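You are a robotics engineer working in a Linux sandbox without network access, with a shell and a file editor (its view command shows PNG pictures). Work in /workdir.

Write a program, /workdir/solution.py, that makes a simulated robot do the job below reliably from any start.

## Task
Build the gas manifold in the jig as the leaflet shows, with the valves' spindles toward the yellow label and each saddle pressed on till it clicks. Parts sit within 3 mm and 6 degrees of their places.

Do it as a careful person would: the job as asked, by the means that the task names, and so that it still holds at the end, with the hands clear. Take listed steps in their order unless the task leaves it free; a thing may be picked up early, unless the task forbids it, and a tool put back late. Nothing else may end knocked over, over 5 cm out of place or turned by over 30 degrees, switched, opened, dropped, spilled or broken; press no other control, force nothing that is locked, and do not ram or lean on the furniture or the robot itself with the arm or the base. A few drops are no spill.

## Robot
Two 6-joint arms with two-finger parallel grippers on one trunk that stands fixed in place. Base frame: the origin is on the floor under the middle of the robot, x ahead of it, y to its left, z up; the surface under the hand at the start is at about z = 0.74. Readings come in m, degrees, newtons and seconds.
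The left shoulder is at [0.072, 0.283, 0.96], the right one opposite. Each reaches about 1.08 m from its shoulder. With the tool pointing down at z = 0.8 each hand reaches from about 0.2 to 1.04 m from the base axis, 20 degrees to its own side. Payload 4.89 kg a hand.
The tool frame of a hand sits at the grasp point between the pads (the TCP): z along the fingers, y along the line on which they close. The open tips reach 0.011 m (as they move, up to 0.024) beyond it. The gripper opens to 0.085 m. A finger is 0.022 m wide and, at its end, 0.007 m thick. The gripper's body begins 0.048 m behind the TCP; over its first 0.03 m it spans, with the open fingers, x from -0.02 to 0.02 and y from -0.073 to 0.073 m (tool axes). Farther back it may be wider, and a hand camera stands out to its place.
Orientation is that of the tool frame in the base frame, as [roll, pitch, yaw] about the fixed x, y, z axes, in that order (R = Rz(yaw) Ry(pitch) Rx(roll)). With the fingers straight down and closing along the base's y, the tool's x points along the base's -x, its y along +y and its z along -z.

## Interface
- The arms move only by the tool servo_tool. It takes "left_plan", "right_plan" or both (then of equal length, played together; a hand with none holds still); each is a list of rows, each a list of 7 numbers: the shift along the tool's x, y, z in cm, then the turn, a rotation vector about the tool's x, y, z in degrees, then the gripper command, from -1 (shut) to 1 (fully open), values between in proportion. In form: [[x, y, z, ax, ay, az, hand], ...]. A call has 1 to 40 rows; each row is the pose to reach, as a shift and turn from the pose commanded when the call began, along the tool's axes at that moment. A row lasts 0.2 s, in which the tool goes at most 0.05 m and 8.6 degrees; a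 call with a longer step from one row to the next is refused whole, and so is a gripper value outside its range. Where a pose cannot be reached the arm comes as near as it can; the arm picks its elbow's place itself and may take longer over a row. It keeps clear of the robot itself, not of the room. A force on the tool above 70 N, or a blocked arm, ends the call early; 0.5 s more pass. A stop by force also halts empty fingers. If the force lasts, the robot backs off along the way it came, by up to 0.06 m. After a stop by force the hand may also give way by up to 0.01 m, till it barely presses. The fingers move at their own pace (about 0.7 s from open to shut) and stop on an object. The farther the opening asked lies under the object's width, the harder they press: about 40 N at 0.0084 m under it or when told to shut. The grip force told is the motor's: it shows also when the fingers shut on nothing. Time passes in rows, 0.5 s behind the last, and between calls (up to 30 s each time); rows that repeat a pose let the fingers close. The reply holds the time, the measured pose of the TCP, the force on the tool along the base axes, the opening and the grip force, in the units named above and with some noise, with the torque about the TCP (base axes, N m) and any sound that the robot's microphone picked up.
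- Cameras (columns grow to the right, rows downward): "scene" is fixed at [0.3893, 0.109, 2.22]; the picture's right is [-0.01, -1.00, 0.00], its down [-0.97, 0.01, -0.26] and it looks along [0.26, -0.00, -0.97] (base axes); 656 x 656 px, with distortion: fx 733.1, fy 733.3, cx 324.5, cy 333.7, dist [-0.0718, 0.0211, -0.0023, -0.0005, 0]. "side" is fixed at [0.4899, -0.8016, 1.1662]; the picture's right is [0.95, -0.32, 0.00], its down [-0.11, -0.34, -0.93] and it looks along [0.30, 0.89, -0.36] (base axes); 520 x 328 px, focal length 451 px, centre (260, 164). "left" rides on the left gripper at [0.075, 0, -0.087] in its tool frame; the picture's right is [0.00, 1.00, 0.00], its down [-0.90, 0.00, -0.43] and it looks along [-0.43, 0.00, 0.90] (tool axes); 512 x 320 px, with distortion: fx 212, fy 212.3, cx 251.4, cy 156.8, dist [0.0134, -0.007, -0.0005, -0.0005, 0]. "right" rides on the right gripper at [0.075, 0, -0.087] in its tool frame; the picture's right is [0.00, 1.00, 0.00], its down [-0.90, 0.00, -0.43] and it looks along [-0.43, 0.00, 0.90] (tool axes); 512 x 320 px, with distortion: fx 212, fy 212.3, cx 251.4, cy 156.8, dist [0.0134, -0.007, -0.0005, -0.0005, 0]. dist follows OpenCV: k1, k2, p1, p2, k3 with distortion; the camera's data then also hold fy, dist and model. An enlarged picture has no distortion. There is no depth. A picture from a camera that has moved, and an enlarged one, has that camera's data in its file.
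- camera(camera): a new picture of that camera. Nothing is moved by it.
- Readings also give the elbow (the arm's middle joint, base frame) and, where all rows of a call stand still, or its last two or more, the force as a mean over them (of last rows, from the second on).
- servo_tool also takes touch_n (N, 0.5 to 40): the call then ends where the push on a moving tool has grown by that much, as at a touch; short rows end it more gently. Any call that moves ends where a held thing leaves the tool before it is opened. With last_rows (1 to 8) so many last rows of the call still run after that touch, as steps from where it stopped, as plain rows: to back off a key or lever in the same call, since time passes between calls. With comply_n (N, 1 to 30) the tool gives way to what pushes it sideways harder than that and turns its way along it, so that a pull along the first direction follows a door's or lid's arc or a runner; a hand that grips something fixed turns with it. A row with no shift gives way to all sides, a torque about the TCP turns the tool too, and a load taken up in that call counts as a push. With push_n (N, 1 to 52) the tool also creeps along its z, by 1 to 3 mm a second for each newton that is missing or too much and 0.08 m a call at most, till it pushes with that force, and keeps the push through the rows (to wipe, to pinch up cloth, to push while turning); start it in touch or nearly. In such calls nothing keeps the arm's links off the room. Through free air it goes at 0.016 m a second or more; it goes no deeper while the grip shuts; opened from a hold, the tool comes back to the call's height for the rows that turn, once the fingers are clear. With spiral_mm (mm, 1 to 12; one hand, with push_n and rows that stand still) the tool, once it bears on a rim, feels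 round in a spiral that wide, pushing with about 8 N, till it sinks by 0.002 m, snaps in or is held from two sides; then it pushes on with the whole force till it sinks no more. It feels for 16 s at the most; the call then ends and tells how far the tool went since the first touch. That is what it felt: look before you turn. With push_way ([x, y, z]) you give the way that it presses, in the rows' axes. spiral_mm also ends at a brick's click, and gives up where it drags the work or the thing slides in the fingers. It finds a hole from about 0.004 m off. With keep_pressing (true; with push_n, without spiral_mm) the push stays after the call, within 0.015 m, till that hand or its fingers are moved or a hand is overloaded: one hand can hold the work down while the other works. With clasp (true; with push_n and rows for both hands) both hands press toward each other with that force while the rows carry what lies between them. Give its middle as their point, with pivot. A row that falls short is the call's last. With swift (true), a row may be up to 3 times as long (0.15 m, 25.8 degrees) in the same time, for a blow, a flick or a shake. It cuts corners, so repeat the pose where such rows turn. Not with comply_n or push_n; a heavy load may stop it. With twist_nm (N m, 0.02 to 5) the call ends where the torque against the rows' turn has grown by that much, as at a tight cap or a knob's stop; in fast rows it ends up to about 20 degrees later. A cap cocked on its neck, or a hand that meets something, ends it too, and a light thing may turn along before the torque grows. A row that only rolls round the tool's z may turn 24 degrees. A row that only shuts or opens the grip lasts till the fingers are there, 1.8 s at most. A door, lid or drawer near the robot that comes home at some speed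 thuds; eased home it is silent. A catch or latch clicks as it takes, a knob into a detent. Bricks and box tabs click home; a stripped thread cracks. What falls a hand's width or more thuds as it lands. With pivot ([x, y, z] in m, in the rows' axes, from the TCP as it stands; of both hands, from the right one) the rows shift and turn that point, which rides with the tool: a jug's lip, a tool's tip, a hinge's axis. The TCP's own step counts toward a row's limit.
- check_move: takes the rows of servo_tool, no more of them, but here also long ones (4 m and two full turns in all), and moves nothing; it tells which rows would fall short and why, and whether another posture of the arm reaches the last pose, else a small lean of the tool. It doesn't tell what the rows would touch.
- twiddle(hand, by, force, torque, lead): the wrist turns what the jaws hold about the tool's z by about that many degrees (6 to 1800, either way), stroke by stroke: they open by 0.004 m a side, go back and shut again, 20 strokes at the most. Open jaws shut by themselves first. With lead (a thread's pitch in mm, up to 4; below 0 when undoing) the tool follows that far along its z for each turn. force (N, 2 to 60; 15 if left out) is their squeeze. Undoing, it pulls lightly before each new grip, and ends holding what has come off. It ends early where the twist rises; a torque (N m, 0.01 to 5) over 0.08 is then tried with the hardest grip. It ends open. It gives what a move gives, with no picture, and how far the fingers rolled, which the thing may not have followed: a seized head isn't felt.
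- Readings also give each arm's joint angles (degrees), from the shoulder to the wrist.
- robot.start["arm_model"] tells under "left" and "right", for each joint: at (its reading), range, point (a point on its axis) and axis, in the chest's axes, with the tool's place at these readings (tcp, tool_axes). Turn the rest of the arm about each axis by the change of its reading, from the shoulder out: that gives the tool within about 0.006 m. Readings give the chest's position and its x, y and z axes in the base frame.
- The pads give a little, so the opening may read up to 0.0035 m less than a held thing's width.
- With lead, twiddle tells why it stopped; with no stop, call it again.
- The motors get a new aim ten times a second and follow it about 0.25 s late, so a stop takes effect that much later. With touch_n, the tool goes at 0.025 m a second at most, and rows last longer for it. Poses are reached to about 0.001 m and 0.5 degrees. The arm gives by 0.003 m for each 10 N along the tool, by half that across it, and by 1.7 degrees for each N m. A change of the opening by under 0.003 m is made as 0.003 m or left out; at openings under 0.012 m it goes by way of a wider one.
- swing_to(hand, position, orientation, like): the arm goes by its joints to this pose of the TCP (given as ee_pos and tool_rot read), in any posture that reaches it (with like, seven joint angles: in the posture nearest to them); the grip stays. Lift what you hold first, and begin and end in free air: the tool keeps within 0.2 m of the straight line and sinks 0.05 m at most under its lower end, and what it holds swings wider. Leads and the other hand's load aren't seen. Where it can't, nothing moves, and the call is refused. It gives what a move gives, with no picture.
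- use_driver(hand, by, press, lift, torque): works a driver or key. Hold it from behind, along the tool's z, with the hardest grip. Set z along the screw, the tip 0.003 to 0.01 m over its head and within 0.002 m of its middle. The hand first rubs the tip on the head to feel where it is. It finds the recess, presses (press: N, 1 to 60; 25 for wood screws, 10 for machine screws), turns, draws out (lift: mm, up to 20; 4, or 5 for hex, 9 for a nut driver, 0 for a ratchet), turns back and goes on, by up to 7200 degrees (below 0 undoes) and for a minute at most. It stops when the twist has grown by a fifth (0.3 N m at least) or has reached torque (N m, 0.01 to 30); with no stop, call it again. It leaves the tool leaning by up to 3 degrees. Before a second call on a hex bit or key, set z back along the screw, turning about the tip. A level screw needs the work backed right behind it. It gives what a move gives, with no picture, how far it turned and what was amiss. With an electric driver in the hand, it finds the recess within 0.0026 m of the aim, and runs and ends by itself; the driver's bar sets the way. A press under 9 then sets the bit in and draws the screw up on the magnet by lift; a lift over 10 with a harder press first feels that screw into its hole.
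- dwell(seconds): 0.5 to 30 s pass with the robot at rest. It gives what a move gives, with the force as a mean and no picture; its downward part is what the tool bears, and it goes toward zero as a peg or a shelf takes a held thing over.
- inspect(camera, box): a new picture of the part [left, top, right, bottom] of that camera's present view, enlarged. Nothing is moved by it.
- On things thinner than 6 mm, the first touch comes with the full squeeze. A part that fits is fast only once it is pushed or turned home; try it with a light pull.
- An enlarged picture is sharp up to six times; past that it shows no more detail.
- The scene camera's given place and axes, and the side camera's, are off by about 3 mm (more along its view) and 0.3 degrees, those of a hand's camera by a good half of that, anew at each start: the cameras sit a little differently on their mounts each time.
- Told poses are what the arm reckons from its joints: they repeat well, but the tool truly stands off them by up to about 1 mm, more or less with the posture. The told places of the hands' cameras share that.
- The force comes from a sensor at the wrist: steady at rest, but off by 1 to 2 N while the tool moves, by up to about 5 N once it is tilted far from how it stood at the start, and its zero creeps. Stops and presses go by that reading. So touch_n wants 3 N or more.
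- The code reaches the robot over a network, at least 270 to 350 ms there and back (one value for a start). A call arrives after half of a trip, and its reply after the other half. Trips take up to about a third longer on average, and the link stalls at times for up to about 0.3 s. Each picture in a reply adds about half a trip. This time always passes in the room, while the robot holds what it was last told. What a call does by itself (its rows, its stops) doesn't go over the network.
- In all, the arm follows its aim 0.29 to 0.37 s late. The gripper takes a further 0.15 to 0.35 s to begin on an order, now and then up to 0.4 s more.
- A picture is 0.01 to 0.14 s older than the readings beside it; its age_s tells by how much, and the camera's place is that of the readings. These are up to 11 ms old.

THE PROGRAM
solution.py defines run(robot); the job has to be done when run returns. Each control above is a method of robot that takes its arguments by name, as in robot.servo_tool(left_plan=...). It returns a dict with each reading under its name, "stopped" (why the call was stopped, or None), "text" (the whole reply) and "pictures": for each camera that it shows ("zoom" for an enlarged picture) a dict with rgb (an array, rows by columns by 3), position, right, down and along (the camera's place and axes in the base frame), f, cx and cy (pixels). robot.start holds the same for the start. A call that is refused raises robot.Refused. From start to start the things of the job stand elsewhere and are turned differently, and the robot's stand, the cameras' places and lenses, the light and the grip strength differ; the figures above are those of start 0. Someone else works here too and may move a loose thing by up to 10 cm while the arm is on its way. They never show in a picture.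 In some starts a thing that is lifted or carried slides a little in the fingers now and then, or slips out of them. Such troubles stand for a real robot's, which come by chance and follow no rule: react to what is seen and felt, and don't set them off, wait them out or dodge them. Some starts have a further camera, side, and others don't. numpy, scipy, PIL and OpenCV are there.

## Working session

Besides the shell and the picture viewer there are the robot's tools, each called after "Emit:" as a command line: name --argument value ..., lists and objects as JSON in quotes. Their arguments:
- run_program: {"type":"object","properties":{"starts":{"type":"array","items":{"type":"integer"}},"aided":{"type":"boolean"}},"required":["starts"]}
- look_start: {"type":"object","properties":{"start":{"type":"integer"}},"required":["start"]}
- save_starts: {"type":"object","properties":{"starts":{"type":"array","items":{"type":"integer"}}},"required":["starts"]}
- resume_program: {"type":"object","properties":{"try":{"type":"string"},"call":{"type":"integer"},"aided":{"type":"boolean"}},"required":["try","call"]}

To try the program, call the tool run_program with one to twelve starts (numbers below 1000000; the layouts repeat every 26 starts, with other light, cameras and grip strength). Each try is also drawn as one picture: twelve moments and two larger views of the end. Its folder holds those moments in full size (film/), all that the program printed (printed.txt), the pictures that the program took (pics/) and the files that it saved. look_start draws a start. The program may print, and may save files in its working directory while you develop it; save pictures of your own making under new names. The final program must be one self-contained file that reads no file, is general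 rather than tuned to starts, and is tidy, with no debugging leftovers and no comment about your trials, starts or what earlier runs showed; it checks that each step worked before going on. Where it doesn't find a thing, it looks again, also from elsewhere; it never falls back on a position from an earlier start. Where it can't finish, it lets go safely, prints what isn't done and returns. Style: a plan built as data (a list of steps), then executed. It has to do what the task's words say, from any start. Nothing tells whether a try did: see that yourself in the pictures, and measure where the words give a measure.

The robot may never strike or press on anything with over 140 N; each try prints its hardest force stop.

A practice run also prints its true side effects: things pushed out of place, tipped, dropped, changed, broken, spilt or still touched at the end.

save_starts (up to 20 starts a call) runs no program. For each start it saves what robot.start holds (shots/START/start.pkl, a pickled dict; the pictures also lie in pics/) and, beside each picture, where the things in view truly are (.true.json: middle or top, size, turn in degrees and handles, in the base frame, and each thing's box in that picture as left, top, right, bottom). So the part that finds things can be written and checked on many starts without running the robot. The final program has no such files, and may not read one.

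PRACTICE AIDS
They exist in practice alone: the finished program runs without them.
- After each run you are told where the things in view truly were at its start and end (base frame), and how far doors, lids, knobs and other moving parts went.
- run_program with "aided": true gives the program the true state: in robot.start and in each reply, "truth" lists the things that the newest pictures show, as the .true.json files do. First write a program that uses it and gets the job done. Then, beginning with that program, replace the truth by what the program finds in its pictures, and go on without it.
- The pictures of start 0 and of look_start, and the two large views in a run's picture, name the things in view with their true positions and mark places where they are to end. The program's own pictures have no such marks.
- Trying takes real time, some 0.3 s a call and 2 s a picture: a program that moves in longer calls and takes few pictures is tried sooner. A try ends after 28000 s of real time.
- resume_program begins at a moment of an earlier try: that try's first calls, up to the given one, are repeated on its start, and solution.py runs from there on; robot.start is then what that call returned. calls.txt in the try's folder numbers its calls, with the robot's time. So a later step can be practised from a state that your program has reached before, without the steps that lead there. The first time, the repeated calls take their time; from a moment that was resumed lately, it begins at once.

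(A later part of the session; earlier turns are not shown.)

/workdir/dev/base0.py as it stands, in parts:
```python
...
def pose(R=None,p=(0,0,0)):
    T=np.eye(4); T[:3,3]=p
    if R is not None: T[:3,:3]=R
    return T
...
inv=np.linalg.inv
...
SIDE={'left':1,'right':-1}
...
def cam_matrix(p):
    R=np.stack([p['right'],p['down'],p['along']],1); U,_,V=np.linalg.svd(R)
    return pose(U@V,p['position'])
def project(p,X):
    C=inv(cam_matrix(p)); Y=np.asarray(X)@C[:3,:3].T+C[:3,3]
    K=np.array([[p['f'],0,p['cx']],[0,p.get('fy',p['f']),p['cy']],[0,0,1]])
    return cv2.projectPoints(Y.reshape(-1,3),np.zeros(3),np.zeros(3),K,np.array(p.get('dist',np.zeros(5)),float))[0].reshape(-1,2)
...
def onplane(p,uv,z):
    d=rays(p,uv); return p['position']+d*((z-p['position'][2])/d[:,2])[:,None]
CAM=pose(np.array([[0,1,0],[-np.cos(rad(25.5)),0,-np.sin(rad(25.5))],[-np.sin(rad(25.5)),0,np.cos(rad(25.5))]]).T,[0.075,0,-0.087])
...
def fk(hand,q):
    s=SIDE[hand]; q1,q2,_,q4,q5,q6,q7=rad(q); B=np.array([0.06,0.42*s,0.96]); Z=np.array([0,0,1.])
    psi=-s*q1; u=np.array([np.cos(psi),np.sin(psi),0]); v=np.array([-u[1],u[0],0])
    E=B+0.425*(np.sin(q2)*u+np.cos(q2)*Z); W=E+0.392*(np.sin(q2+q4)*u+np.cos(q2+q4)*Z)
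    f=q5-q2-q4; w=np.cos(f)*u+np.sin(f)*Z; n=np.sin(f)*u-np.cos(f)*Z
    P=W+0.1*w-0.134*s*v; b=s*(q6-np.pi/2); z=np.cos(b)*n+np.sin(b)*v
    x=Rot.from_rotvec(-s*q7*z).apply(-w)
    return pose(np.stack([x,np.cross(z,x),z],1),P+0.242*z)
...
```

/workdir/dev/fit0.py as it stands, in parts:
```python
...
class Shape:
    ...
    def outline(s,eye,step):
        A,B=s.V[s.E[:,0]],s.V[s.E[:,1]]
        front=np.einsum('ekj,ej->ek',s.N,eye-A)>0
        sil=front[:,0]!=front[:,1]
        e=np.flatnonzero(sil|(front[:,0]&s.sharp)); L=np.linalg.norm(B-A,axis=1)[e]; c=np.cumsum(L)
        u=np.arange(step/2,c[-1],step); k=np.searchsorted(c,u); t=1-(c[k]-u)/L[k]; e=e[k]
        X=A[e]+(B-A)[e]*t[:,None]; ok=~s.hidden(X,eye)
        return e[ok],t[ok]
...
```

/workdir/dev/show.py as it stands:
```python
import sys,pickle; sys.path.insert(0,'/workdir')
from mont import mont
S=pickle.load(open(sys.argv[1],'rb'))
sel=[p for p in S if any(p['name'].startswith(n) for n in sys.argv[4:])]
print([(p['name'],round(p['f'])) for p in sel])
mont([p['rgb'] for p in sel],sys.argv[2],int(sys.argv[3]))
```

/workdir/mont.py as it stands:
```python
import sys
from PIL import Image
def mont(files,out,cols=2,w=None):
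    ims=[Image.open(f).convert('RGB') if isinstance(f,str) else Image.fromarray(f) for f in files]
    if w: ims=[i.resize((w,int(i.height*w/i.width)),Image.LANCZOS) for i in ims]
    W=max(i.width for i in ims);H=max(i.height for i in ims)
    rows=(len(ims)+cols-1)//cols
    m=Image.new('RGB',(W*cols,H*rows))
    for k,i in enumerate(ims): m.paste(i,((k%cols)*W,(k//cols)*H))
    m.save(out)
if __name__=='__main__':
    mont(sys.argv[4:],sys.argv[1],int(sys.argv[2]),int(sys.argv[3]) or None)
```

View /workdir/v/a.png

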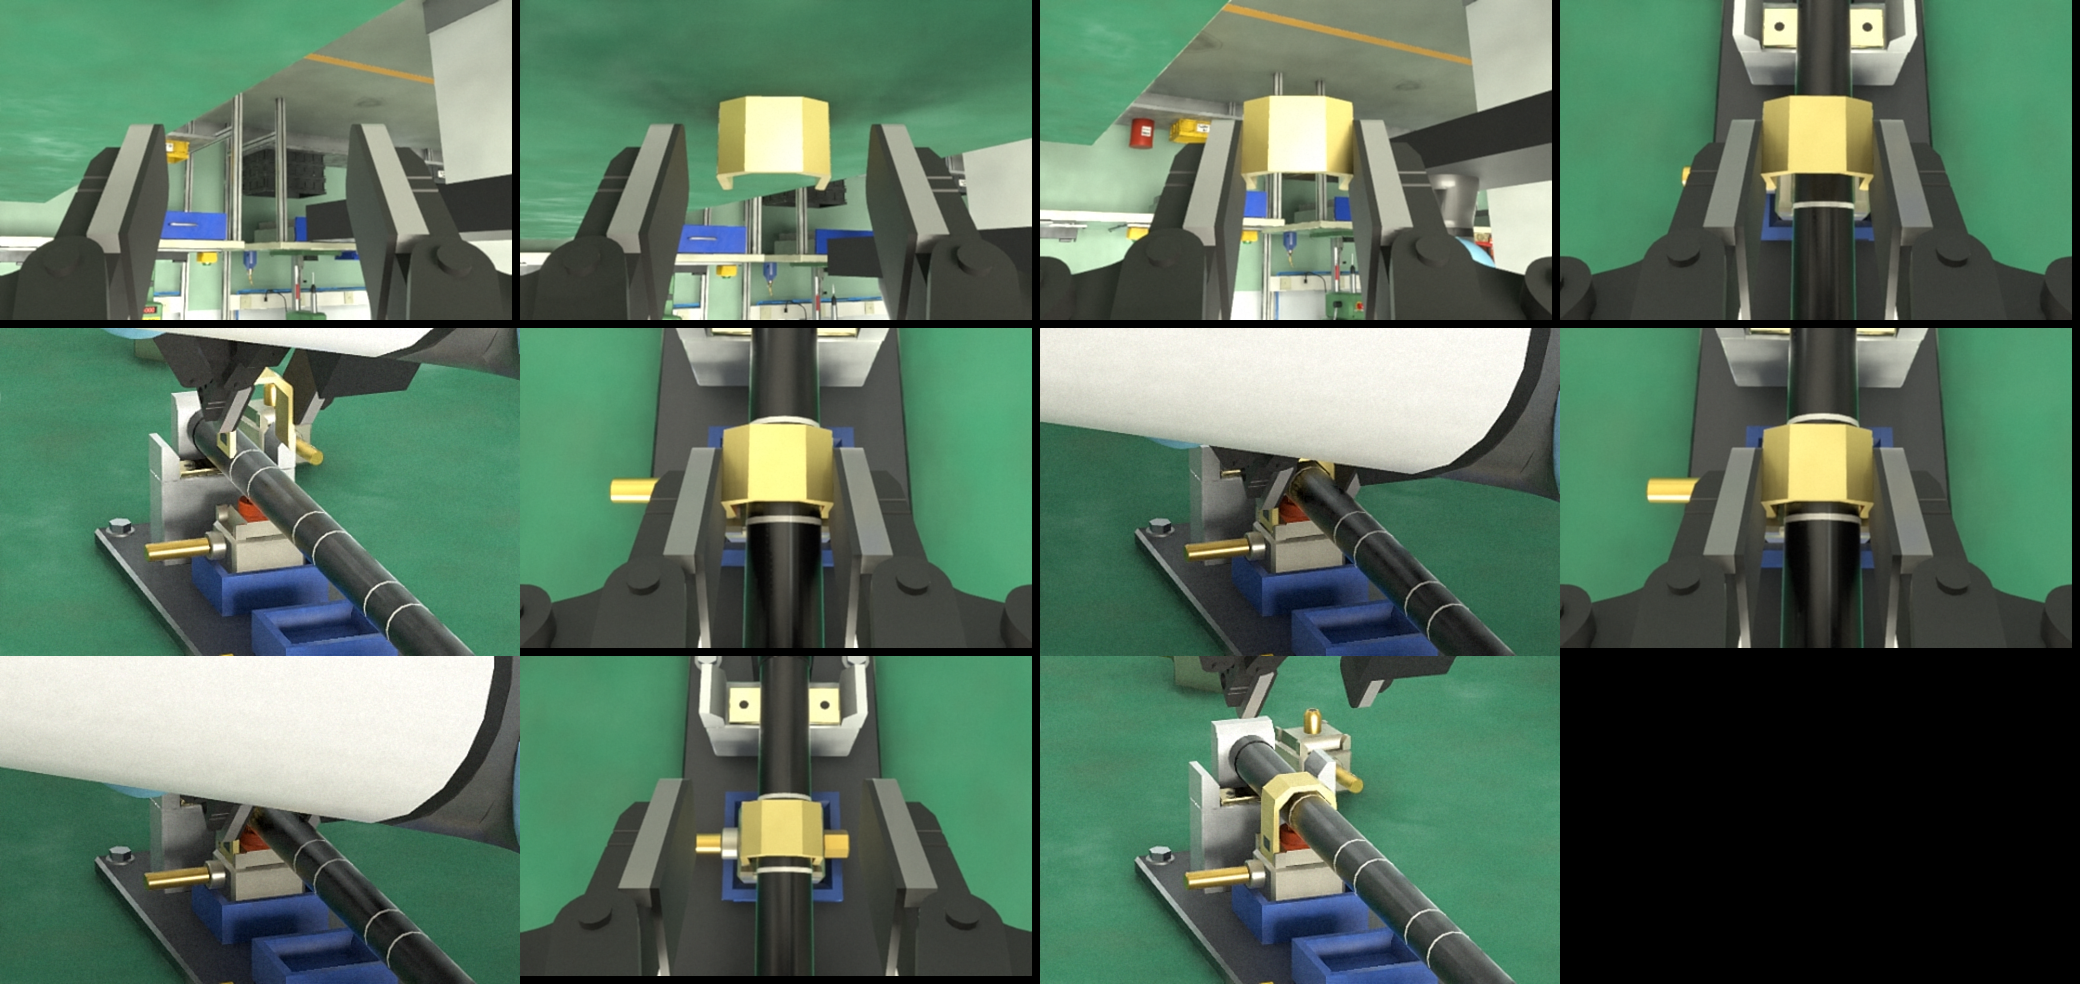

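```bash
cd /workdir; cat > dev/t5.py <<'EOF'
import sys; sys.path.insert(0,'/workdir/dev'); sys.path.insert(0,'/workdir')
from fit0 import *
import json,glob
for s in list(range(13)):
    st=pickle.load(open(f'shots/{s}/start.pkl','rb')); p=st['pictures']['scene']
    im=p['rgb'].astype(float); T=im.sum(2)+20
    m=((im[...,1]-im[...,0])/T<0.04)&(T>330)
    m=cv2.morphologyEx(m.astype(np.uint8),cv2.MORPH_CLOSE,np.ones((3,3)))
    n,L,S,C=cv2.connectedComponentsWithStats(m)
    u,v=project(p,[[1.14,0.02,0.873]])[0]; ids=L[int(v)-15:int(v)+15,int(u)-15:int(u)+15]; k=np.bincount(ids[ids>0]).argmax()
    h=cv2.convexHull(cv2.findNonZero((L==k).astype(np.uint8))); q=cv2.approxPolyDP(h,8,True)[:,0].astype(float)
    q=q[np.argsort(q[:,1])]
    top=onplane(p,q[:2],1.006); bot=onplane(p,q[-2:],0.742)
    o=[x for f in glob.glob(f'shots/{s}/pics/*.true.json') for x in json.load(open(f))['things'] if x['name'] not in('clip-on valve','valve seal','spring saddle','short manifold pipe','seal board')]
    print(s,len(q),'w top %.3f bot %.3f'%(np.linalg.norm(top[0]-top[1]),np.linalg.norm(bot[0]-bot[1])),'run %.3f'%np.linalg.norm((top.mean(0)-bot.mean(0))[:2]),bot.mean(0).round(3),np.round(p['position'],2),{(x['name'],tuple(x['size']),tuple(x['centre'])) for x in o})
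    for h in SIDE:
        Tt=pose(Rot.from_euler('xyz',st[h+'_tool_rot'],degrees=True).as_matrix(),st[h+'_ee_pos']); M=inv(Tt)@cam_matrix(st['pictures'][h])
        if s<4: print('   ',(M[:3,3]*1000).round(1),Rot.from_matrix(CAM[:3,:3].T@M[:3,:3]).as_rotvec(degrees=True).round(2),st['chest position'],(fk(h,st[h+'_joint angles'])[:3,3]-Tt[:3,3]).round(4))
EOF
python3 dev/t5.py; python3 dev/show.py runs/007_start6/shots.pkl v/a.png 3 tile
```

```text
0 5 w top 0.624 bot 0.416 run 0.172 [1.05  0.131 0.742] [0.39 0.11 2.22] set()
    [ 75.9  -0.5 -87.1] [-0.02 -0.08 -0.1 ] [-0.0002, -0.0002, 0.9602] [-0.0001 -0.0002 -0.0006]
    [ 75.8   0.  -87.6] [-0.01 -0.08 -0.02] [-0.0002, -0.0002, 0.9602] [0.0004 0.0001 0.0005]
1 5 w top 0.313 bot 0.340 run 0.541 [ 1.192 -0.306  0.742] [ 0.64 -0.28  1.82] set()
    [ 74.3  -0.2 -87.5] [ 0.03  0.01 -0.03] [0.0, -0.0, 0.9598] [-0.0001 -0.0003  0.0001]
    [ 74.8  -0.2 -87.4] [-0.02 -0.02  0.03] [0.0, -0.0, 0.9598] [-0.0001  0.0004 -0.0001]
2 6 w top 0.322 bot 0.416 run 0.197 [1.085 0.123 0.742] [0.56 0.08 1.91] set()
    [ 75.7  -0.2 -87.6] [-0.01  0.07 -0.06] [-0.0, -0.0, 0.96] [-0.0001 -0.     -0.0001]
    [ 75.6  -0.3 -87.1] [-0.04  0.13 -0.11] [-0.0, -0.0, 0.96] [-0.      0.0001 -0.0003]
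3 6 w top 0.286 bot 0.272 run 0.555 [1.209 0.478 0.742] [0.6  0.19 1.79] set()
    [ 75.    0.6 -87.4] [-0.08  0.01  0.07] [0.0, 0.0002, 0.9601] [-0.     -0.0002 -0.0002]
    [ 74.4   0.4 -87.4] [0.   0.05 0.09] [0.0, 0.0002, 0.9601] [-0.0004  0.0001 -0.0003]
4 6 w top 0.096 bot 0.471 run 0.632 [ 1.162 -0.227  0.742] [ 0.53 -0.13  1.91] set()
5 7 w top 0.300 bot 0.284 run 0.495 [1.182 0.32  0.742] [0.51 0.29 1.88] set()
6 6 w top 0.405 bot 0.185 run 0.527 [ 1.075 -0.219  0.742] [ 0.76 -0.7   1.54] set()
7 7 w top 0.101 bot 0.369 run 0.681 [1.203 0.36  0.742] [0.66 0.35 1.83] set()
8 6 w top 0.130 bot 0.342 run 0.592 [1.183 0.399 0.742] [0.58 0.36 1.85] set()
9 6 w top 0.536 bot 0.325 run 0.949 [ 1.155 -0.197  0.742] [ 0.4  -0.77  1.92] set()
10 7 w top 0.284 bot 0.242 run 0.593 [1.2   0.455 0.742] [0.58 0.3  1.87] set()
11 6 w top 0.338 bot 0.408 run 0.256 [ 1.086 -0.038  0.742] [0.34 0.11 2.21] set()
12 7 w top 0.217 bot 0.404 run 0.163 [1.079e+00 1.000e-03 7.420e-01] [0.61 0.06 1.93] set()
[('tile_0.73_-0.36', 1312), ('tile_0.73_0.05', 1811), ('tile_0.73_0.46', 2309), ('tile_1.02_-0.36', 1348), ('tile_1.02_0.05', 1669), ('tile_1.02_0.46', 2155)]
```

View /workdir/v/a.png

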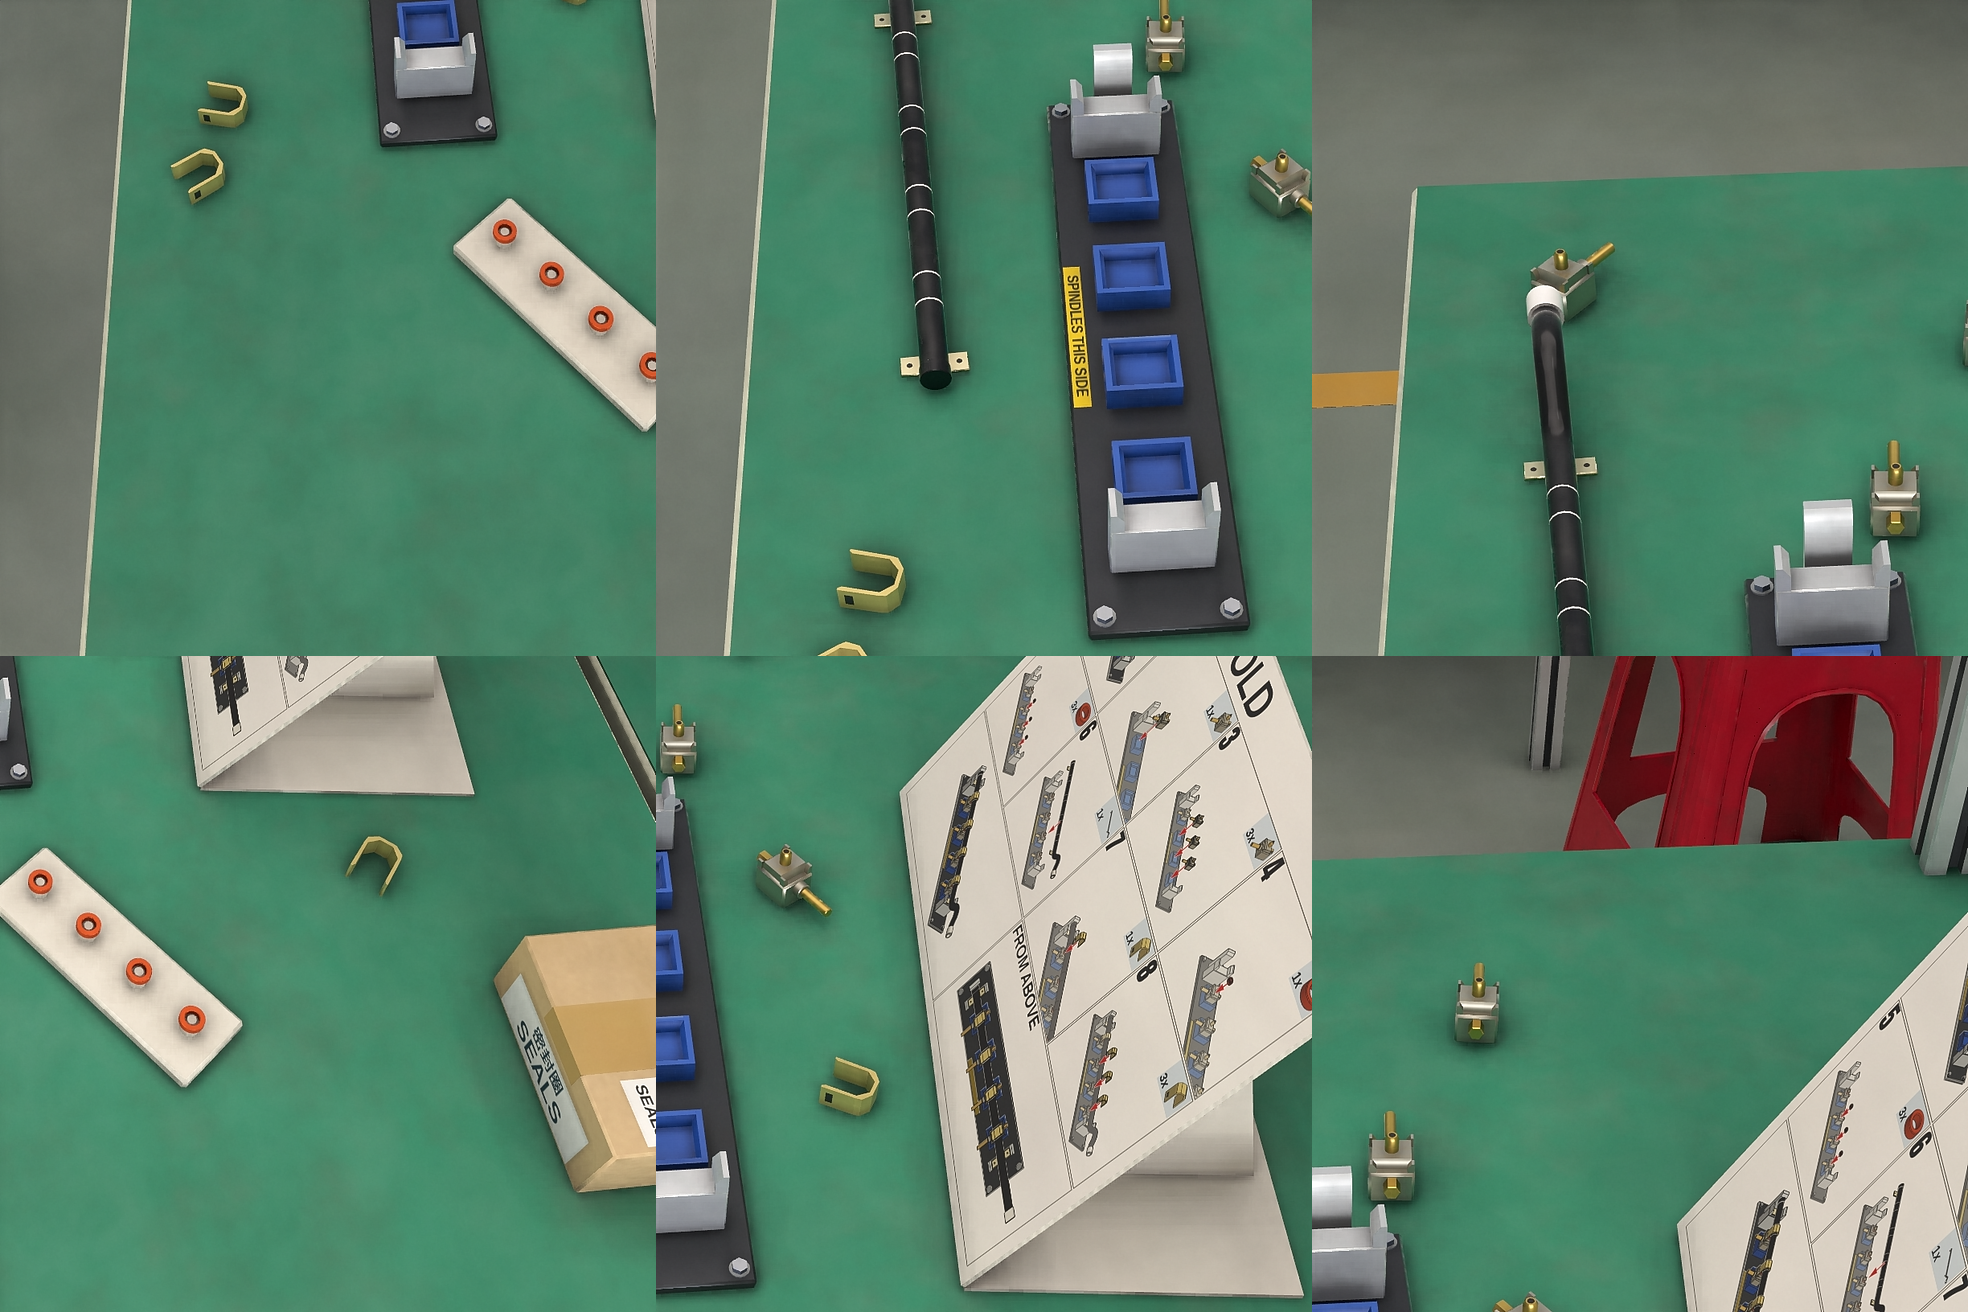

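```bash
mkdir -p /workdir/dev/src; cd /workdir/dev/src; cat > 10_geometry.py <<'EOF'
"""Builds the gas manifold: four valves, four seals, the pipe and four saddles.

Things are found by matching their shapes to pictures, moved by legs that a small
planner picks (with a stop on the bench where one grip won't do), and looked at again
before they count as done. Lengths are in mm and angles in degrees; a pose is a 4 x 4
matrix in the base frame.
"""
from collections import namedtuple
from functools import lru_cache

import cv2
import numpy as np
from scipy.ndimage import gaussian_filter1d
from scipy.spatial import ConvexHull
from scipy.spatial.transform import Rotation

BENCH_Z = 740.0
BENCH_AREA = np.array([[540.0, -640.0], [1260.0, 760.0]])
UP = np.array([0.0, 0.0, 1.0])


class Trouble(Exception):
    """A step didn't go as planned; the bench has to be looked at again."""


# ---------------------------------------------------------------- geometry

inv = np.linalg.inv


def unit(v):
    v = np.asarray(v, float)
    return v / (np.linalg.norm(v, axis=-1, keepdims=True) + 1e-12)


def frame(axes=np.eye(3), origin=(0, 0, 0)):
    pose = np.eye(4)
    pose[:3, :3], pose[:3, 3] = axes, origin
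    return pose


def shift(x=0.0, y=0.0, z=0.0):
    return frame(origin=(x, y, z))


def turn(x=0.0, y=0.0, z=0.0):
    return frame(Rotation.from_rotvec([x, y, z], degrees=True).as_matrix())


def turned_about(pose, point, rotation):
    """The pose, turned by a rotation vector about a point in the base frame."""
    return shift(*point) @ turn(*rotation) @ shift(*-point) @ pose


def rotation_of(pose):
    return Rotation.from_matrix(pose[:3, :3]).as_rotvec(degrees=True)


def apply(pose, points):
    """Points carried by one pose, or by each of a stack of poses."""
    moved = points @ np.swapaxes(pose[..., :3, :3], -1, -2)
    return moved + (pose[:3, 3] if pose.ndim == 2 else pose[:, None, :3, 3])


def apart(a, b, point=np.zeros(3)):
    """Distance (at a point that both carry) and angle between two poses."""
    return (np.linalg.norm(apply(a, point) - apply(b, point)),
            np.linalg.norm(rotation_of(inv(a) @ b)))


def ramp(value, zero, one):
    return np.clip((value - zero) / (one - zero), 0, 1)


def disc(radius):
    return cv2.getStructuringElement(cv2.MORPH_ELLIPSE, (2 * int(radius) + 1,) * 2)


EOF
cat > 20_shapes.py <<'EOF'
# ---------------------------------------------------------------- shapes

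GREEN, GOLD, RED, BLUE, DARK, PALE = range(6)
NO_COLOUR = -1
Solid = namedtuple("Solid", "quads normals edges edge_normals colours")


def loft(colour, loops, ring=False):
    """A solid whose skin runs through loops of points; a ring joins its last to its first."""
    loops = np.asarray(loops, float)
    if ring:
        loops = np.concatenate([loops, loops[:1]])
    else:
        caps = loops[[0, -1]].mean(1, keepdims=True).repeat(loops.shape[1], 1)
        loops = np.concatenate([caps[:1], loops, caps[1:]])
    for loops in (loops, loops[:, ::-1]):
        beside = np.roll(loops, -1, 1)
        quads = np.stack([loops[:-1], beside[:-1], beside[1:], loops[1:]], 2)
        normals = np.cross(quads[:, :, 2] - quads[:, :, 0], quads[:, :, 3] - quads[:, :, 1])
        if (normals * quads[:, :, 0]).sum() > 0:
            break
    normals = unit(normals)
    edges = np.concatenate([quads[:, :, [0, 1]], quads[:, :, [0, 3]]])
    pairs = np.concatenate([np.stack([normals, np.roll(normals, 1, k)], 2) for k in (0, 1)])
    return Solid(quads.reshape(-1, 4, 3), normals.reshape(-1, 3), edges.reshape(-1, 2, 3),
                 pairs.reshape(-1, 2, 3), np.full(normals.size // 3, colour))


def section(axis, at, outline):
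    """A flat outline, set across an axis (0, 1 or 2) at a place along it."""
    return np.insert(np.asarray(outline, float), axis, at, axis=1)


def rect(a, b, centre=(0, 0)):
    return np.array([(-a, -b), (a, -b), (a, b), (-a, b)]) + centre


def circle(radius, centre=(0, 0), sides=20):
    angles = np.arange(sides) * 2 * np.pi / sides
    return radius * np.stack([np.cos(angles), np.sin(angles)], 1) + centre


def prism(colour, axis, span, outline):
    return loft(colour, [section(axis, at, outline) for at in span])


def lathe(colour, axis, profile, centre=(0, 0), sides=20, ring=False):
    return loft(colour, [section(axis, at, circle(r, centre, sides)) for at, r in profile], ring)


def channel(colour, x, half_width, walls):
    """A U along x. Each wall is an (outer, inner) pair of (y, z) points, from a tip inward."""
    half = np.array(walls, float)
    return loft(colour, [[(x - half_width, *outer), (x + half_width, *outer),
                          (x + half_width, *inner), (x - half_width, *inner)]
                         for outer, inner in np.concatenate([half, half[::-1] * [-1, 1]])])


class Shape:
    """A rigid thing made of coloured solids."""

    def __init__(self, *solids):
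        self.quads, self.normals, self.edges, self.edge_normals, self.colours = (
            np.concatenate(field) for field in zip(*solids))
        self.creased = (self.edge_normals[:, 0] * self.edge_normals[:, 1]).sum(1) < 0.85
        self.lengths = np.linalg.norm(self.edges[:, 1] - self.edges[:, 0], axis=1)
        self.corners = np.unique(self.quads.reshape(-1, 3), axis=0)
        self.middle = (self.corners.min(0) + self.corners.max(0)) / 2
        self.radius = np.linalg.norm(self.corners - self.middle, axis=1).max()

    @lru_cache(None)
    def skin(self, step):
        """Points all over the surface, about a step apart."""
        points = []
        for a, b, c, d in self.quads:
            sides = np.linalg.norm([[b - a, c - d], [d - a, c - b]], axis=2).max(1)
            u, v = (np.linspace(0, 1, int(side / step) + 2)[:, None] for side in sides)
            near, far = a + u * (b - a), d + u * (c - d)
            points.append((near + v[:, None] * (far - near)).reshape(-1, 3))
        points = np.concatenate(points)
        points = points[np.argsort(-np.linalg.norm(points - self.middle, axis=1))]
        return points[np.unique(np.round(points / step * 1.2), axis=0, return_index=True)[1]]

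    def cast(self, eye, rays):
        """For rays from the eye: the multiple of each that hits the shape, and the colour hit."""
        depth = ((self.quads[:, 0] - eye) * self.normals).sum(1)
        front = depth < 0
        quads = self.quads[front] - eye
        inside = True
        for k in range(4):
            inside = inside & (rays @ np.cross(quads[:, k - 1], quads[:, k]).T <= 0)
        reach = np.where(inside, depth[front] / np.minimum(rays @ self.normals[front].T, -1e-9), np.inf)
        nearest = reach.min(1)
        return nearest, np.where(nearest < np.inf, self.colours[front][reach.argmin(1)], NO_COLOUR)

    def outline(self, eye, step):
        """Points, a step apart, and directions on the edges that may show from the eye."""
        front = np.einsum("ekj,ej->ek", self.edge_normals, eye - self.edges[:, 0]) > 0
        shown = np.flatnonzero((front[:, 0] != front[:, 1]) | (front[:, 0] & self.creased))
        ends = np.cumsum(self.lengths[shown])
        marks = np.arange(step / 2, ends[-1], step)
        index = np.searchsorted(ends, marks)
        edges = self.edges[shown[index]]
        ways = unit(edges[:, 1] - edges[:, 0])
        return edges[:, 1] - ways * (ends[index] - marks)[:, None], ways


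NESTS = (-112.5, -37.5, 37.5, 112.5)
PEGS = (-63, -21, 21, 63)
BOTH = (-1, 1)


def bevelled(a, b, bevel):
    return [(-a, bevel - b), (bevel - a, -b), (a - bevel, -b), (a, bevel - b),
            (a, b - bevel), (a - bevel, b), (bevel - a, b), (-a, b - bevel)]


def bent_tube(colour, radius, line):
    """A tube along a line of (x, z) points."""
    line = np.array([(x, 0, z) for x, z in line], float)
    across = np.cross(unit(np.gradient(line, axis=0)), [0, 1, 0])
    return loft(colour, [[point + a * side + [0, b, 0] for a, b in circle(radius)]
                         for point, side in zip(line, across)])


# The jig's x runs toward the pipe's inlet and its y away from the label. Each part is
# described as it sits in the jig, with z = 0 under it.
JIG = Shape(
    prism(DARK, 2, (0, 8.2), rect(204.6, 40.5)),
    prism(GOLD, 2, (8.2, 8.4), rect(55, 5, (0, -33))),
    prism(PALE, 1, (-12, 12), [(-180.8, 8.2), (-190.9, 8.2), (-190.9, 67.8), (-184.8, 67.8), (-180.8, 62.8)]),
    *(channel(PALE, 160 * side, 9, [((28, 59.1), (24.6, 59.1)), ((28, 53.2), (20.65, 53.2)),
                                    ((28, 8.2), (20.65, 44))]) for side in BOTH),
    *(loft(BLUE, [section(2, z, rect(19.7 - inset, 21.65 - inset, (x, 0)))
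                  for z, inset in ((8.2, 0), (24, 0), (24, 3.55), (19.85, 6.1), (16, 6.1))])
      for x in NESTS))
BOARD = Shape(
    loft(PALE, [section(2, z, rect(84 - inset, 28 - inset)) for z, inset in ((0, 0), (6, 0), (8, 2))]),
    *(lathe(PALE, 2, [(8, 6), (20, 6)], (x, 0)) for x in PEGS))
LEAFLET = Shape(prism(PALE, 0, (-208, 208), [(0, 0), (186, 266), (188, 264), (3, 0)]))
VALVE = Shape(
    loft(PALE, [section(2, z, bevelled(13 - inset, 14.7 - inset, 1.01 - inset))
                for z, inset in ((0, 1), (1, 0), (19, 0), (20, 1))]),
    prism(PALE, 0, (-11, 11), [(-10, 20), (10, 20), (10, 24.45), (8.3, 26), (-8.3, 26), (-10, 24.45)]),
    *(prism(PALE, 1, (9.5 * b, 13.5 * b), np.array([(8.6, 20), (12.5, 20), (12.5, 26), (10.95, 26), (8.6, 22.3)]) * [a, 1])
      for a in BOTH for b in BOTH),
    lathe(GOLD, 2, [(26, 4.03), (33.5, 4.03), (36, 2.9)]),
    lathe(DARK, 2, [(35.9, 2), (36.05, 2)]),
    lathe(PALE, 1, [(-14.7, 5.3), (-20.7, 5.3)], (0, 14)),
    lathe(GOLD, 1, [(-20.7, 3.2), (-45.7, 3.2)], (0, 14)),
    lathe(GOLD, 1, [(14.7, 4.83), (23.6, 4.83)], (0, 14), sides=6))
SEAL = Shape(lathe(RED, 2, [(0, 4.6), (0, 7.55), (5, 7.55), (5, 4.6)], sides=24, ring=True))
PIPE = Shape(
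    lathe(DARK, 0, [(-179.7, 8.95), (-171, 8.95)], (0, 11.1)),
    bent_tube(DARK, 8.12, [(-171, 11.1), (160, 11.1), (168, 11.3), (176, 14), (187, 23), (199, 39), (210, 46),
                           (220, 46), (231, 42.5), (242, 37), (252, 35)]),
    lathe(PALE, 0, [(252, 10), (269.6, 10)], (0, 35)),
    *(lathe(PALE, 0, [(x + 10.3 * side, 8.2), (x + 11.6 * side, 8.2)], (0, 11.1)) for x in NESTS for side in BOTH),
    *(prism(PALE, 2, (0, 2.2), rect(6.6, 19.55, (160 * side, 0))) for side in BOTH))
SADDLE = Shape(
    channel(GOLD, 0, 8, [((13.03, 0), (11.9, 0)), ((12.98, 2.5), (10.5, 2.5)), ((12.63, 21.9), (10.58, 21.9)),
                         ((12.03, 26), (9.3, 23.33)), ((6, 30.7), (4.65, 28.55))]),
    *(prism(DARK, 1, (12.7 * side, 13.05 * side), rect(4, 2.25, (0, 5.65))) for side in BOTH))


def tip_depth(opening):
    """How far the finger tips reach beyond the tool's origin."""
    return np.sqrt(57.5 ** 2 - (opening / 2 - 5.7) ** 2) - 33


def finger_solids(opening, sections):
    """Both fingers' share of (z, half width, inner y, outer y) sections, y counted from the pads."""
    return [loft(DARK, [section(2, z, rect(half, (outer - inner) / 2, (0, side * (opening + inner + outer) / 2)))
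                        for z, half, inner, outer in sections]) for side in BOTH]


def pads(opening):
    tip = tip_depth(opening)
    return Shape(*finger_solids(opening, [(tip, 11, 0, 6.7), (tip - 37.5, 11, 0, 6.7)]))


@lru_cache(None)
def fingers(opening):
    tip = tip_depth(opening)
    return Shape(*finger_solids(opening, [(tip, 11, 0, 7), (tip - 37.5, 11, 0, 7)]),
                 *finger_solids(opening, [(tip - 5, 8, 7, 12), (tip - 27, 8, 7, 14), (tip - 34, 15, 3, 18),
                                          (tip - 46, 19, 1, 28)]))


@lru_cache(None)
def hand_body(opening):
    half = opening / 2
    return Shape(
        loft(DARK, [section(2, z, rect(20, y)) for z, y in (
            (tip_depth(opening) - 46, half + 28), (-45, 42.5 + 0.72 * half), (-78, 61 + 0.28 * half))]),
        lathe(DARK, 2, [(-72, 30), (-90, 39), (-200, 42)], sides=12),
        prism(DARK, 2, (-115, -82), rect(28, 15, (67, 0))),
        prism(DARK, 2, (-115, -72), rect(13, 15, (-44, 0))))


EOF
cat > 30_vision.py <<'EOF'
# ---------------------------------------------------------------- vision

EDGE_WAYS = 8
Placed = namedtuple("Placed", "shape pose")
Match = namedtuple("Match", "score pose")
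Trace = namedtuple("Trace", "points pixels normals")


def colour_maps(rgb):
    """How much each pixel belongs to each of the colours."""
    r, g, b = np.moveaxis(rgb, 2, 0)
    total = r + g + b + 30
    warm, yellow = (r - g) / total, (g - b) / total
    blue = ramp(yellow, -0.05, -0.12)
    red = ramp(warm, 0.10, 0.20)
    green = ramp(warm, -0.05, -0.11) * (1 - blue)
    rest = (1 - blue) * (1 - red) * (1 - green)
    gold = rest * ramp(yellow, 0.03, 0.09)
    dark = rest * ramp(total, 330, 230)
    return np.stack([green, gold, red, blue, dark, (rest - dark) * ramp(yellow, 0.26, 0.12)])


def edge_maps(rgb):
    """How much of an edge lies near each pixel, for each direction of its normal."""
    smooth = cv2.GaussianBlur(rgb, (0, 0), 0.7)
    dx, dy = (cv2.Sobel(smooth, cv2.CV_32F, *order) / 8 for order in ((1, 0), (0, 1)))
    xx, yy, xy = (dx * dx).sum(2), (dy * dy).sum(2), (dx * dy).sum(2)
    weight = (xx + yy) / (xx + yy + 60) / (xx + yy + 1e-3) ** 3
    maps = []
    for angle in np.arange(EDGE_WAYS) * np.pi / EDGE_WAYS:
        c, s = float(np.cos(angle)), float(np.sin(angle))
        edge = weight * (c * c * xx + 2 * c * s * xy + s * s * yy) ** 3
        maps.append(cv2.GaussianBlur(edge, (0, 0), 0.7) - 0.5 * cv2.GaussianBlur(edge, (0, 0), 5))
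    return np.stack(maps) / 0.7


class Picture:
    """An undistorted picture with its camera's pose."""

    def __init__(self, rgb, pose, focal, centre):
        self.rgb, self.pose, self.focal = np.asarray(rgb, np.float32), pose, focal
        self.centre, self.eye = np.asarray(centre, float), pose[:3, 3]
        self.size = np.array(self.rgb.shape[1::-1])
        self.reductions, self.layers = {}, None

    @classmethod
    def from_reply(cls, data, pose=None):
        if pose is None:
            axes = Rotation.from_matrix(np.array([data["right"], data["down"], data["along"]]).T)
            pose = frame(axes.as_matrix(), np.array(data["position"]) * 1000)
        return cls(data["rgb"], pose, data["f"], (data["cx"], data["cy"]))

    def project(self, points):
        local = (points - self.eye) @ self.pose[:3, :3]
        return local[..., :2] / np.maximum(local[..., 2:], 1) * self.focal + self.centre

    def rays(self, pixels):
        flat = (pixels - self.centre) / self.focal
        return np.insert(flat, 2, 1, axis=-1) @ self.pose[:3, :3].T

    def on_plane(self, pixels, point, normal=UP):
        rays = self.rays(pixels)
        return self.eye + rays * ((point - self.eye) @ normal / (rays @ normal))[..., None]

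    def grain(self, point):
        """The size of a pixel at a point."""
        return max((point - self.eye) @ self.pose[:3, 2], 1) / self.focal

    def holds(self, pixels, margin=3):
        return ((pixels >= margin) & (pixels < self.size - margin)).all(-1)

    def reduced(self, point, grain):
        """This picture, shrunk till a pixel covers about that grain at the point."""
        level = max(0, round(3 * np.log2(grain / self.grain(point))))
        if level not in self.reductions:
            scale = 2 ** (-level / 3)
            rgb = cv2.resize(self.rgb, None, fx=scale, fy=scale, interpolation=cv2.INTER_AREA)
            small = Picture(rgb, self.pose, self.focal * scale, (self.centre + 0.5) * scale - 0.5)
            small.layers = np.concatenate([colour_maps(rgb), edge_maps(rgb)])
            self.reductions[level] = small
        return self.reductions[level]

    def cast(self, things, rays):
        """Reach and colour of the first of the things that each ray meets."""
        reach, colour = np.full(len(rays), np.inf), np.full(len(rays), NO_COLOUR)
        for thing in things:
            hit, tint = thing.shape.cast(apply(inv(thing.pose), self.eye), rays @ thing.pose[:3, :3])
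            reach, colour = np.minimum(reach, hit), np.where(hit < reach, tint, colour)
        return reach, colour

    def trace(self, thing, others, spacing):
        """The points of a thing's edges that show in this picture, some pixels apart."""
        step = spacing * self.grain(apply(thing.pose, thing.shape.middle))
        points, ways = thing.shape.outline(apply(inv(thing.pose), self.eye), step)
        points, ways = apply(thing.pose, points), ways @ thing.pose[:3, :3].T
        pixels = self.project(points)
        keep = np.flatnonzero(self.holds(pixels))
        rays = points[keep] - self.eye
        keep = keep[self.cast([thing, *others], rays)[0] > 1 - 0.4 / np.linalg.norm(rays, axis=1)]
        along = unit(self.project(points[keep] + 0.1 * ways[keep]) - pixels[keep])
        return Trace(points[keep], pixels[keep], along[:, ::-1] * [1, -1])

    def silhouette(self, things, margin=0):
        mask = np.zeros(self.size[::-1], np.uint8)
        for thing in things:
            for quad in self.project(apply(thing.pose, thing.shape.quads)):
                cv2.fillConvexPoly(mask, np.round(quad).astype(np.int32), 1)
        return cv2.dilate(mask, disc(margin)) > 0

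    def template(self, thing, others):
        """Layers, pixels and weights whose weighted sum tells how well the thing shows:
        half of it from edges, half from the change of colour across them."""
        _, pixels, normals = self.trace(thing, others, 2.5)
        if len(pixels) < 12:
            return []
        ways = np.round(np.arctan2(normals[:, 1], normals[:, 0]) / np.pi * EDGE_WAYS).astype(int)
        sides = np.stack([pixels + 1.2 * normals, pixels - 1.2 * normals])
        colours = self.cast([thing, *others], self.rays(sides.reshape(-1, 2)))[1].reshape(2, -1)
        terms = [(6 + ways % EDGE_WAYS, pixels, np.full(len(ways), 0.5 / len(ways)))]
        borders = {colour: (colours == colour) & (colours[::-1] != colour) for colour in set(thing.shape.colours)}
        total = sum(np.sqrt(border.sum()) for border in borders.values())
        for colour, border in borders.items():
            count = border.sum()
            if count:
                weight = np.full(count, 0.5 / np.sqrt(count) / total)
                terms += [(np.full(count, colour), sides[border], weight),
                          (np.full(count, colour), sides[::-1][border], -weight)]
        layers, places, weights = (np.concatenate(field) for field in zip(*terms))
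        return list(zip(layers.tolist(), np.round(places).astype(int).tolist(), weights.tolist()))


def search(picture, shape, poses, radius, grain, others=(), normal=UP):
    """Slides the shape, from each of the poses, over a plane to where it shows best.
    Returns the matches, the best first."""
    middle = apply(poses[0], shape.middle)
    view = picture.reduced(middle, grain)
    reach = int(np.ceil(radius / view.grain(middle)))
    width, height = view.size
    matches = []
    for pose in poses:
        scores = np.zeros((2 * reach + 1,) * 2, np.float32)
        for layer, (u, v), weight in view.template(Placed(shape, pose), others):
            left, top = max(u - reach, 0), max(v - reach, 0)
            right, bottom = min(u + reach + 1, width), min(v + reach + 1, height)
            scores[top - v + reach:bottom - v + reach, left - u + reach:right - u + reach] += (
                weight * view.layers[layer, top:bottom, left:right])
        row, column = np.unravel_index(scores.argmax(), scores.shape)
        middle = apply(pose, shape.middle)
        found = view.on_plane(view.project(middle) + [column - reach, row - reach], middle, normal)
        matches.append(Match(float(scores[row, column]), shift(*found - middle) @ pose))
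    return sorted(matches, key=lambda match: -match.score)


def edges_near(rgb, pixels, normals, reach):
    """Offsets along the normals, and strengths, of the edges near the pixels."""
    steps = np.arange(-reach - 3, reach + 4)
    line = pixels[:, None] + normals[:, None] * steps[:, None]
    beside = normals[:, None, ::-1] * [1.5, -1.5]
    profile = sum(cv2.remap(rgb, (line + k * beside).astype(np.float32), None, cv2.INTER_LINEAR,
                            borderMode=cv2.BORDER_REPLICATE) for k in (-1, 0, 1)) / 3
    slope = np.linalg.norm(gaussian_filter1d(profile, 1.0, axis=1, order=1), axis=2)[:, 2:-2]
    before, here, after = slope[:, :-2], slope[:, 1:-1], slope[:, 2:]
    peak = (here > before) & (here >= after) & (here > 2.5)
    fraction = 0.5 * (before - after) / np.where(peak, before - 2 * here + after, 1)
    return steps[3:-3] + fraction * peak, peak * here / (here + 10)


def refine(pictures, shape, pose, slack, grain, others=(), axes=np.eye(3), about=None):
    """Fits the shape's edges to those of the pictures. The slack tells how far the pose may
    be off: three shifts and three turns, along the axes, about a point of the shape."""
    about = shape.middle if about is None else about
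    stiffness = np.diag(10 / np.array(slack, float) ** 2)
    moved = np.zeros(6)
    for blur in (1.5, 1.0, 0.6, 0.3, 0.2):
        pivot = apply(pose, about)
        jacobians, observations = [], []
        for picture in pictures:
            points, pixels, normals = picture.trace(Placed(shape, pose), others, 3)
            if len(points) < 12:
                continue
            motions = [*axes.T, *(np.cross(np.radians(axis), points - pivot) for axis in axes.T)]
            jacobians.append(np.stack([((picture.project(points + 0.01 * motion) - pixels) * normals).sum(1) * 100
                                       for motion in motions], 1))
            spread = max(0.9, blur * grain / picture.grain(pivot))
            observations.append((*edges_near(picture.rgb, pixels, normals, int(3 * spread) + 2), spread))
        step = np.zeros(6)
        for _ in range(10):
            hessian, gradient = stiffness.copy(), -stiffness @ moved
            for jacobian, (offsets, strengths, spread) in zip(jacobians, observations):
                votes = strengths * np.exp(-0.5 * ((offsets - (jacobian @ step)[:, None]) / spread) ** 2)
                support = votes.sum(1) + 0.15
                hessian += jacobian.T @ (jacobian * (1 - 0.15 / support)[:, None])
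                gradient += jacobian.T @ ((votes * offsets).sum(1) / support)
            step = np.linalg.solve(hessian, gradient)
        moved += step
        pose = shift(*axes @ step[:3]) @ turned_about(pose, pivot, axes @ step[3:])
    return pose


def locate(picture, shape, poses, radius, grain, slack, others=(), axes=np.eye(3), normal=UP, about=None, tries=2):
    """Searches from the poses, fits the best finds and returns the best match."""
    matches = []
    for _, pose in search(picture, shape, poses, radius, grain, others, normal)[:tries]:
        pose = search(picture, shape, [pose], min(radius, 4 * grain), grain, others, normal)[0].pose
        pose = refine([picture], shape, pose, slack, grain, others, axes, about)
        matches.append(Match(search(picture, shape, [pose], 0, grain, others)[0].score, pose))
    return max(matches, key=lambda match: match.score)


EOF
cd /workdir; python3 - <<'EOF'
import pickle
st=pickle.load(open('shots/0/start.pkl','rb'))
for h in('left','right'): print([(j['range']) for j in st['arm_model'][h]['joints']] if 'joints' in st['arm_model'][h] else st['arm_model'][h])
for s in range(13):
    p=pickle.load(open(f'shots/{s}/start.pkl','rb'))['pictures']['scene']; print(s,p['rgb'].shape,round(p['f']),p['position'],p['along'],end=' | ')
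EOF
cat dev/e3.py
```

```text
{'at': [-4.94, 17.77, 0.0, 86.29, 104.07, 90.0, -4.99], 'range': [[-170.0, 170.0], [-95.0, 112.0], [0.0, 0.0], [2.0, 164.0], [-66.0, 273.0], [-170.0, 170.0], [-175.0, 175.0]], 'point': [[0.06, 0.42, 0.0], [0.0719, 0.2825, 0.0], [0.0719, 0.2825, 0.0], [0.1898, 0.4242, 0.4047], [0.5687, 0.4569, 0.3096], [0.5796, 0.3304, 0.3096], [0.6793, 0.339, 0.2096]], 'axis': [[0.0, 0.0, -1.0], [-0.086, 0.9963, 0.0], [0.0, 0.0, 0.0], [-0.086, 0.9963, 0.0], [0.086, -0.9963, 0.0], [0.9963, 0.086, 0.0004], [-0.0004, 0.0, 1.0]], 'slides': [False, False, False, False, False, False, False], 'tcp': [0.6793, 0.339, 0.0675], 'tool_axes': [[-1.0, 0.0009, -0.0004], [0.0009, 1.0, 0.0], [0.0004, 0.0, -1.0]]}
{'at': [-4.22, 12.43, 0.0, 83.8, 96.25, 90.07, -4.11], 'range': [[-170.0, 170.0], [-95.0, 112.0], [0.0, 0.0], [2.0, 164.0], [-66.0, 273.0], [-170.0, 170.0], [-175.0, 175.0]], 'point': [[0.06, -0.42, 0.0], [0.0702, -0.2824, 0.0], [0.0702, -0.2824, 0.0], [0.1518, -0.4198, 0.415], [0.5404, -0.4485, 0.3725], [0.5498, -0.3218, 0.3725], [0.6495, -0.3293, 0.2725]], 'axis': [[0.0, 0.0, 1.0], [0.0737, 0.9973, 0.0], [0.0, 0.0, 0.0], [0.0737, 0.9973, 0.0], [-0.0737, -0.9973, 0.0], [-0.9973, 0.0737, -0.0003], [0.0003, -0.0013, -1.0]], 'slides': [False, False, False, False, False, False, False], 'tcp': [0.6496, -0.3295, 0.1305], 'tool_axes': [[-1.0, 0.002, -0.0003], [0.002, 1.0, -0.0013], [0.0003, -0.0013, -1.0]]}
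0 (656, 656, 3) 733 [0.3893 0.109  2.22  ] [ 0.2584 -0.003  -0.966 ] | 1 (656, 656, 3) 612 [ 0.6373 -0.277   1.8227] [ 0.1622  0.2016 -0.9659] | 2 (656, 656, 3) 554 [0.5592 0.0772 1.9133] [ 0.1982  0.0017 -0.9802] | 3 (656, 656, 3) 497 [0.6014 0.1859 1.7899] [ 0.1715 -0.1359 -0.9758] | 4 (656, 656, 3) 547 [ 0.5308 -0.1316  1.9094] [ 0.2061  0.1021 -0.9732] | 5 (656, 656, 3) 654 [0.5086 0.2881 1.8779] [ 0.257  -0.2425 -0.9355] | 6 (656, 656, 3) 643 [ 0.7575 -0.7022  1.5432] [ 0.0507  0.6492 -0.7589] | 7 (656, 656, 3) 512 [0.6592 0.3479 1.8275] [ 0.095  -0.2947 -0.9509] | 8 (656, 656, 3) 557 [0.5784 0.3566 1.8528] [ 0.2125 -0.2619 -0.9414] | 9 (656, 656, 3) 773 [ 0.3979 -0.7662  1.9227] [ 0.2528  0.5755 -0.7777] | 10 (656, 656, 3) 591 [0.5778 0.3035 1.866 ] [ 0.2042 -0.2115 -0.9558] | 11 (656, 656, 3) 632 [0.335  0.1109 2.2107] [ 0.3732 -0.0524 -0.9263] | 12 (656, 656, 3) 670 [0.6058 0.0646 1.9258] [ 0.1279 -0.0122 -0.9917] | def run(robot):
    b=Bot(robot)
    for h in SIDE: jline(b,h,pose(rz(25*SIDE[h])@DOWN,[0.36,0.58*SIDE[h],0.97]),hold=2)
    p=robot.camera(camera='scene')['pictures']['scene']; p['name']='scene'; p['cam']='scene'; b.shots.append(p)
    for x in (0.73,1.02):
        for y in (-0.36,0.05,0.46):
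            uv=project(p,[(x+i*0.17,y+j*0.23,0.75) for i in(-1,1) for j in(-1,1)])
            lo=np.clip(uv.min(0),0,656); hi=np.clip(uv.max(0),0,656)
            b.zoom('scene',[*lo,*hi],f'tile_{x}_{y}')
    if 'side' in robot.start['pictures']:
        p=robot.camera(camera='side')['pictures']['side']; p['name']='side'; p['cam']='side'; b.shots.append(p)
    for h in SIDE:
        jline(b,h,pose(DOWN,[0.72,0.25*SIDE[h],0.88]),hold=4,grip=0.3)
        p=b.zoom(h,[151,150,351,275],'fing_'+h)
        o=(cam_matrix(p)@inv(CAM))[:3,3]-b.meas(h)[:3,3]
        jline(b,h,pose(rz(70)@ry(-20)@DOWN,[0.75,0.2*SIDE[h],0.86]),hold=4,grip=1)
        p=b.zoom(h,[100,130,402,320],'fing2_'+h)
        o2=(cam_matrix(p)@inv(CAM))[:3,3]-b.meas(h)[:3,3]
        print(h,(o*1000).round(2),(o2*1000).round(2),list(b.last['pictures']))
        if h=='left': jline(b,h,pose(rz(25*SIDE[h])@DOWN,[0.36,0.58*SIDE[h],0.97]))
    b.save()
```

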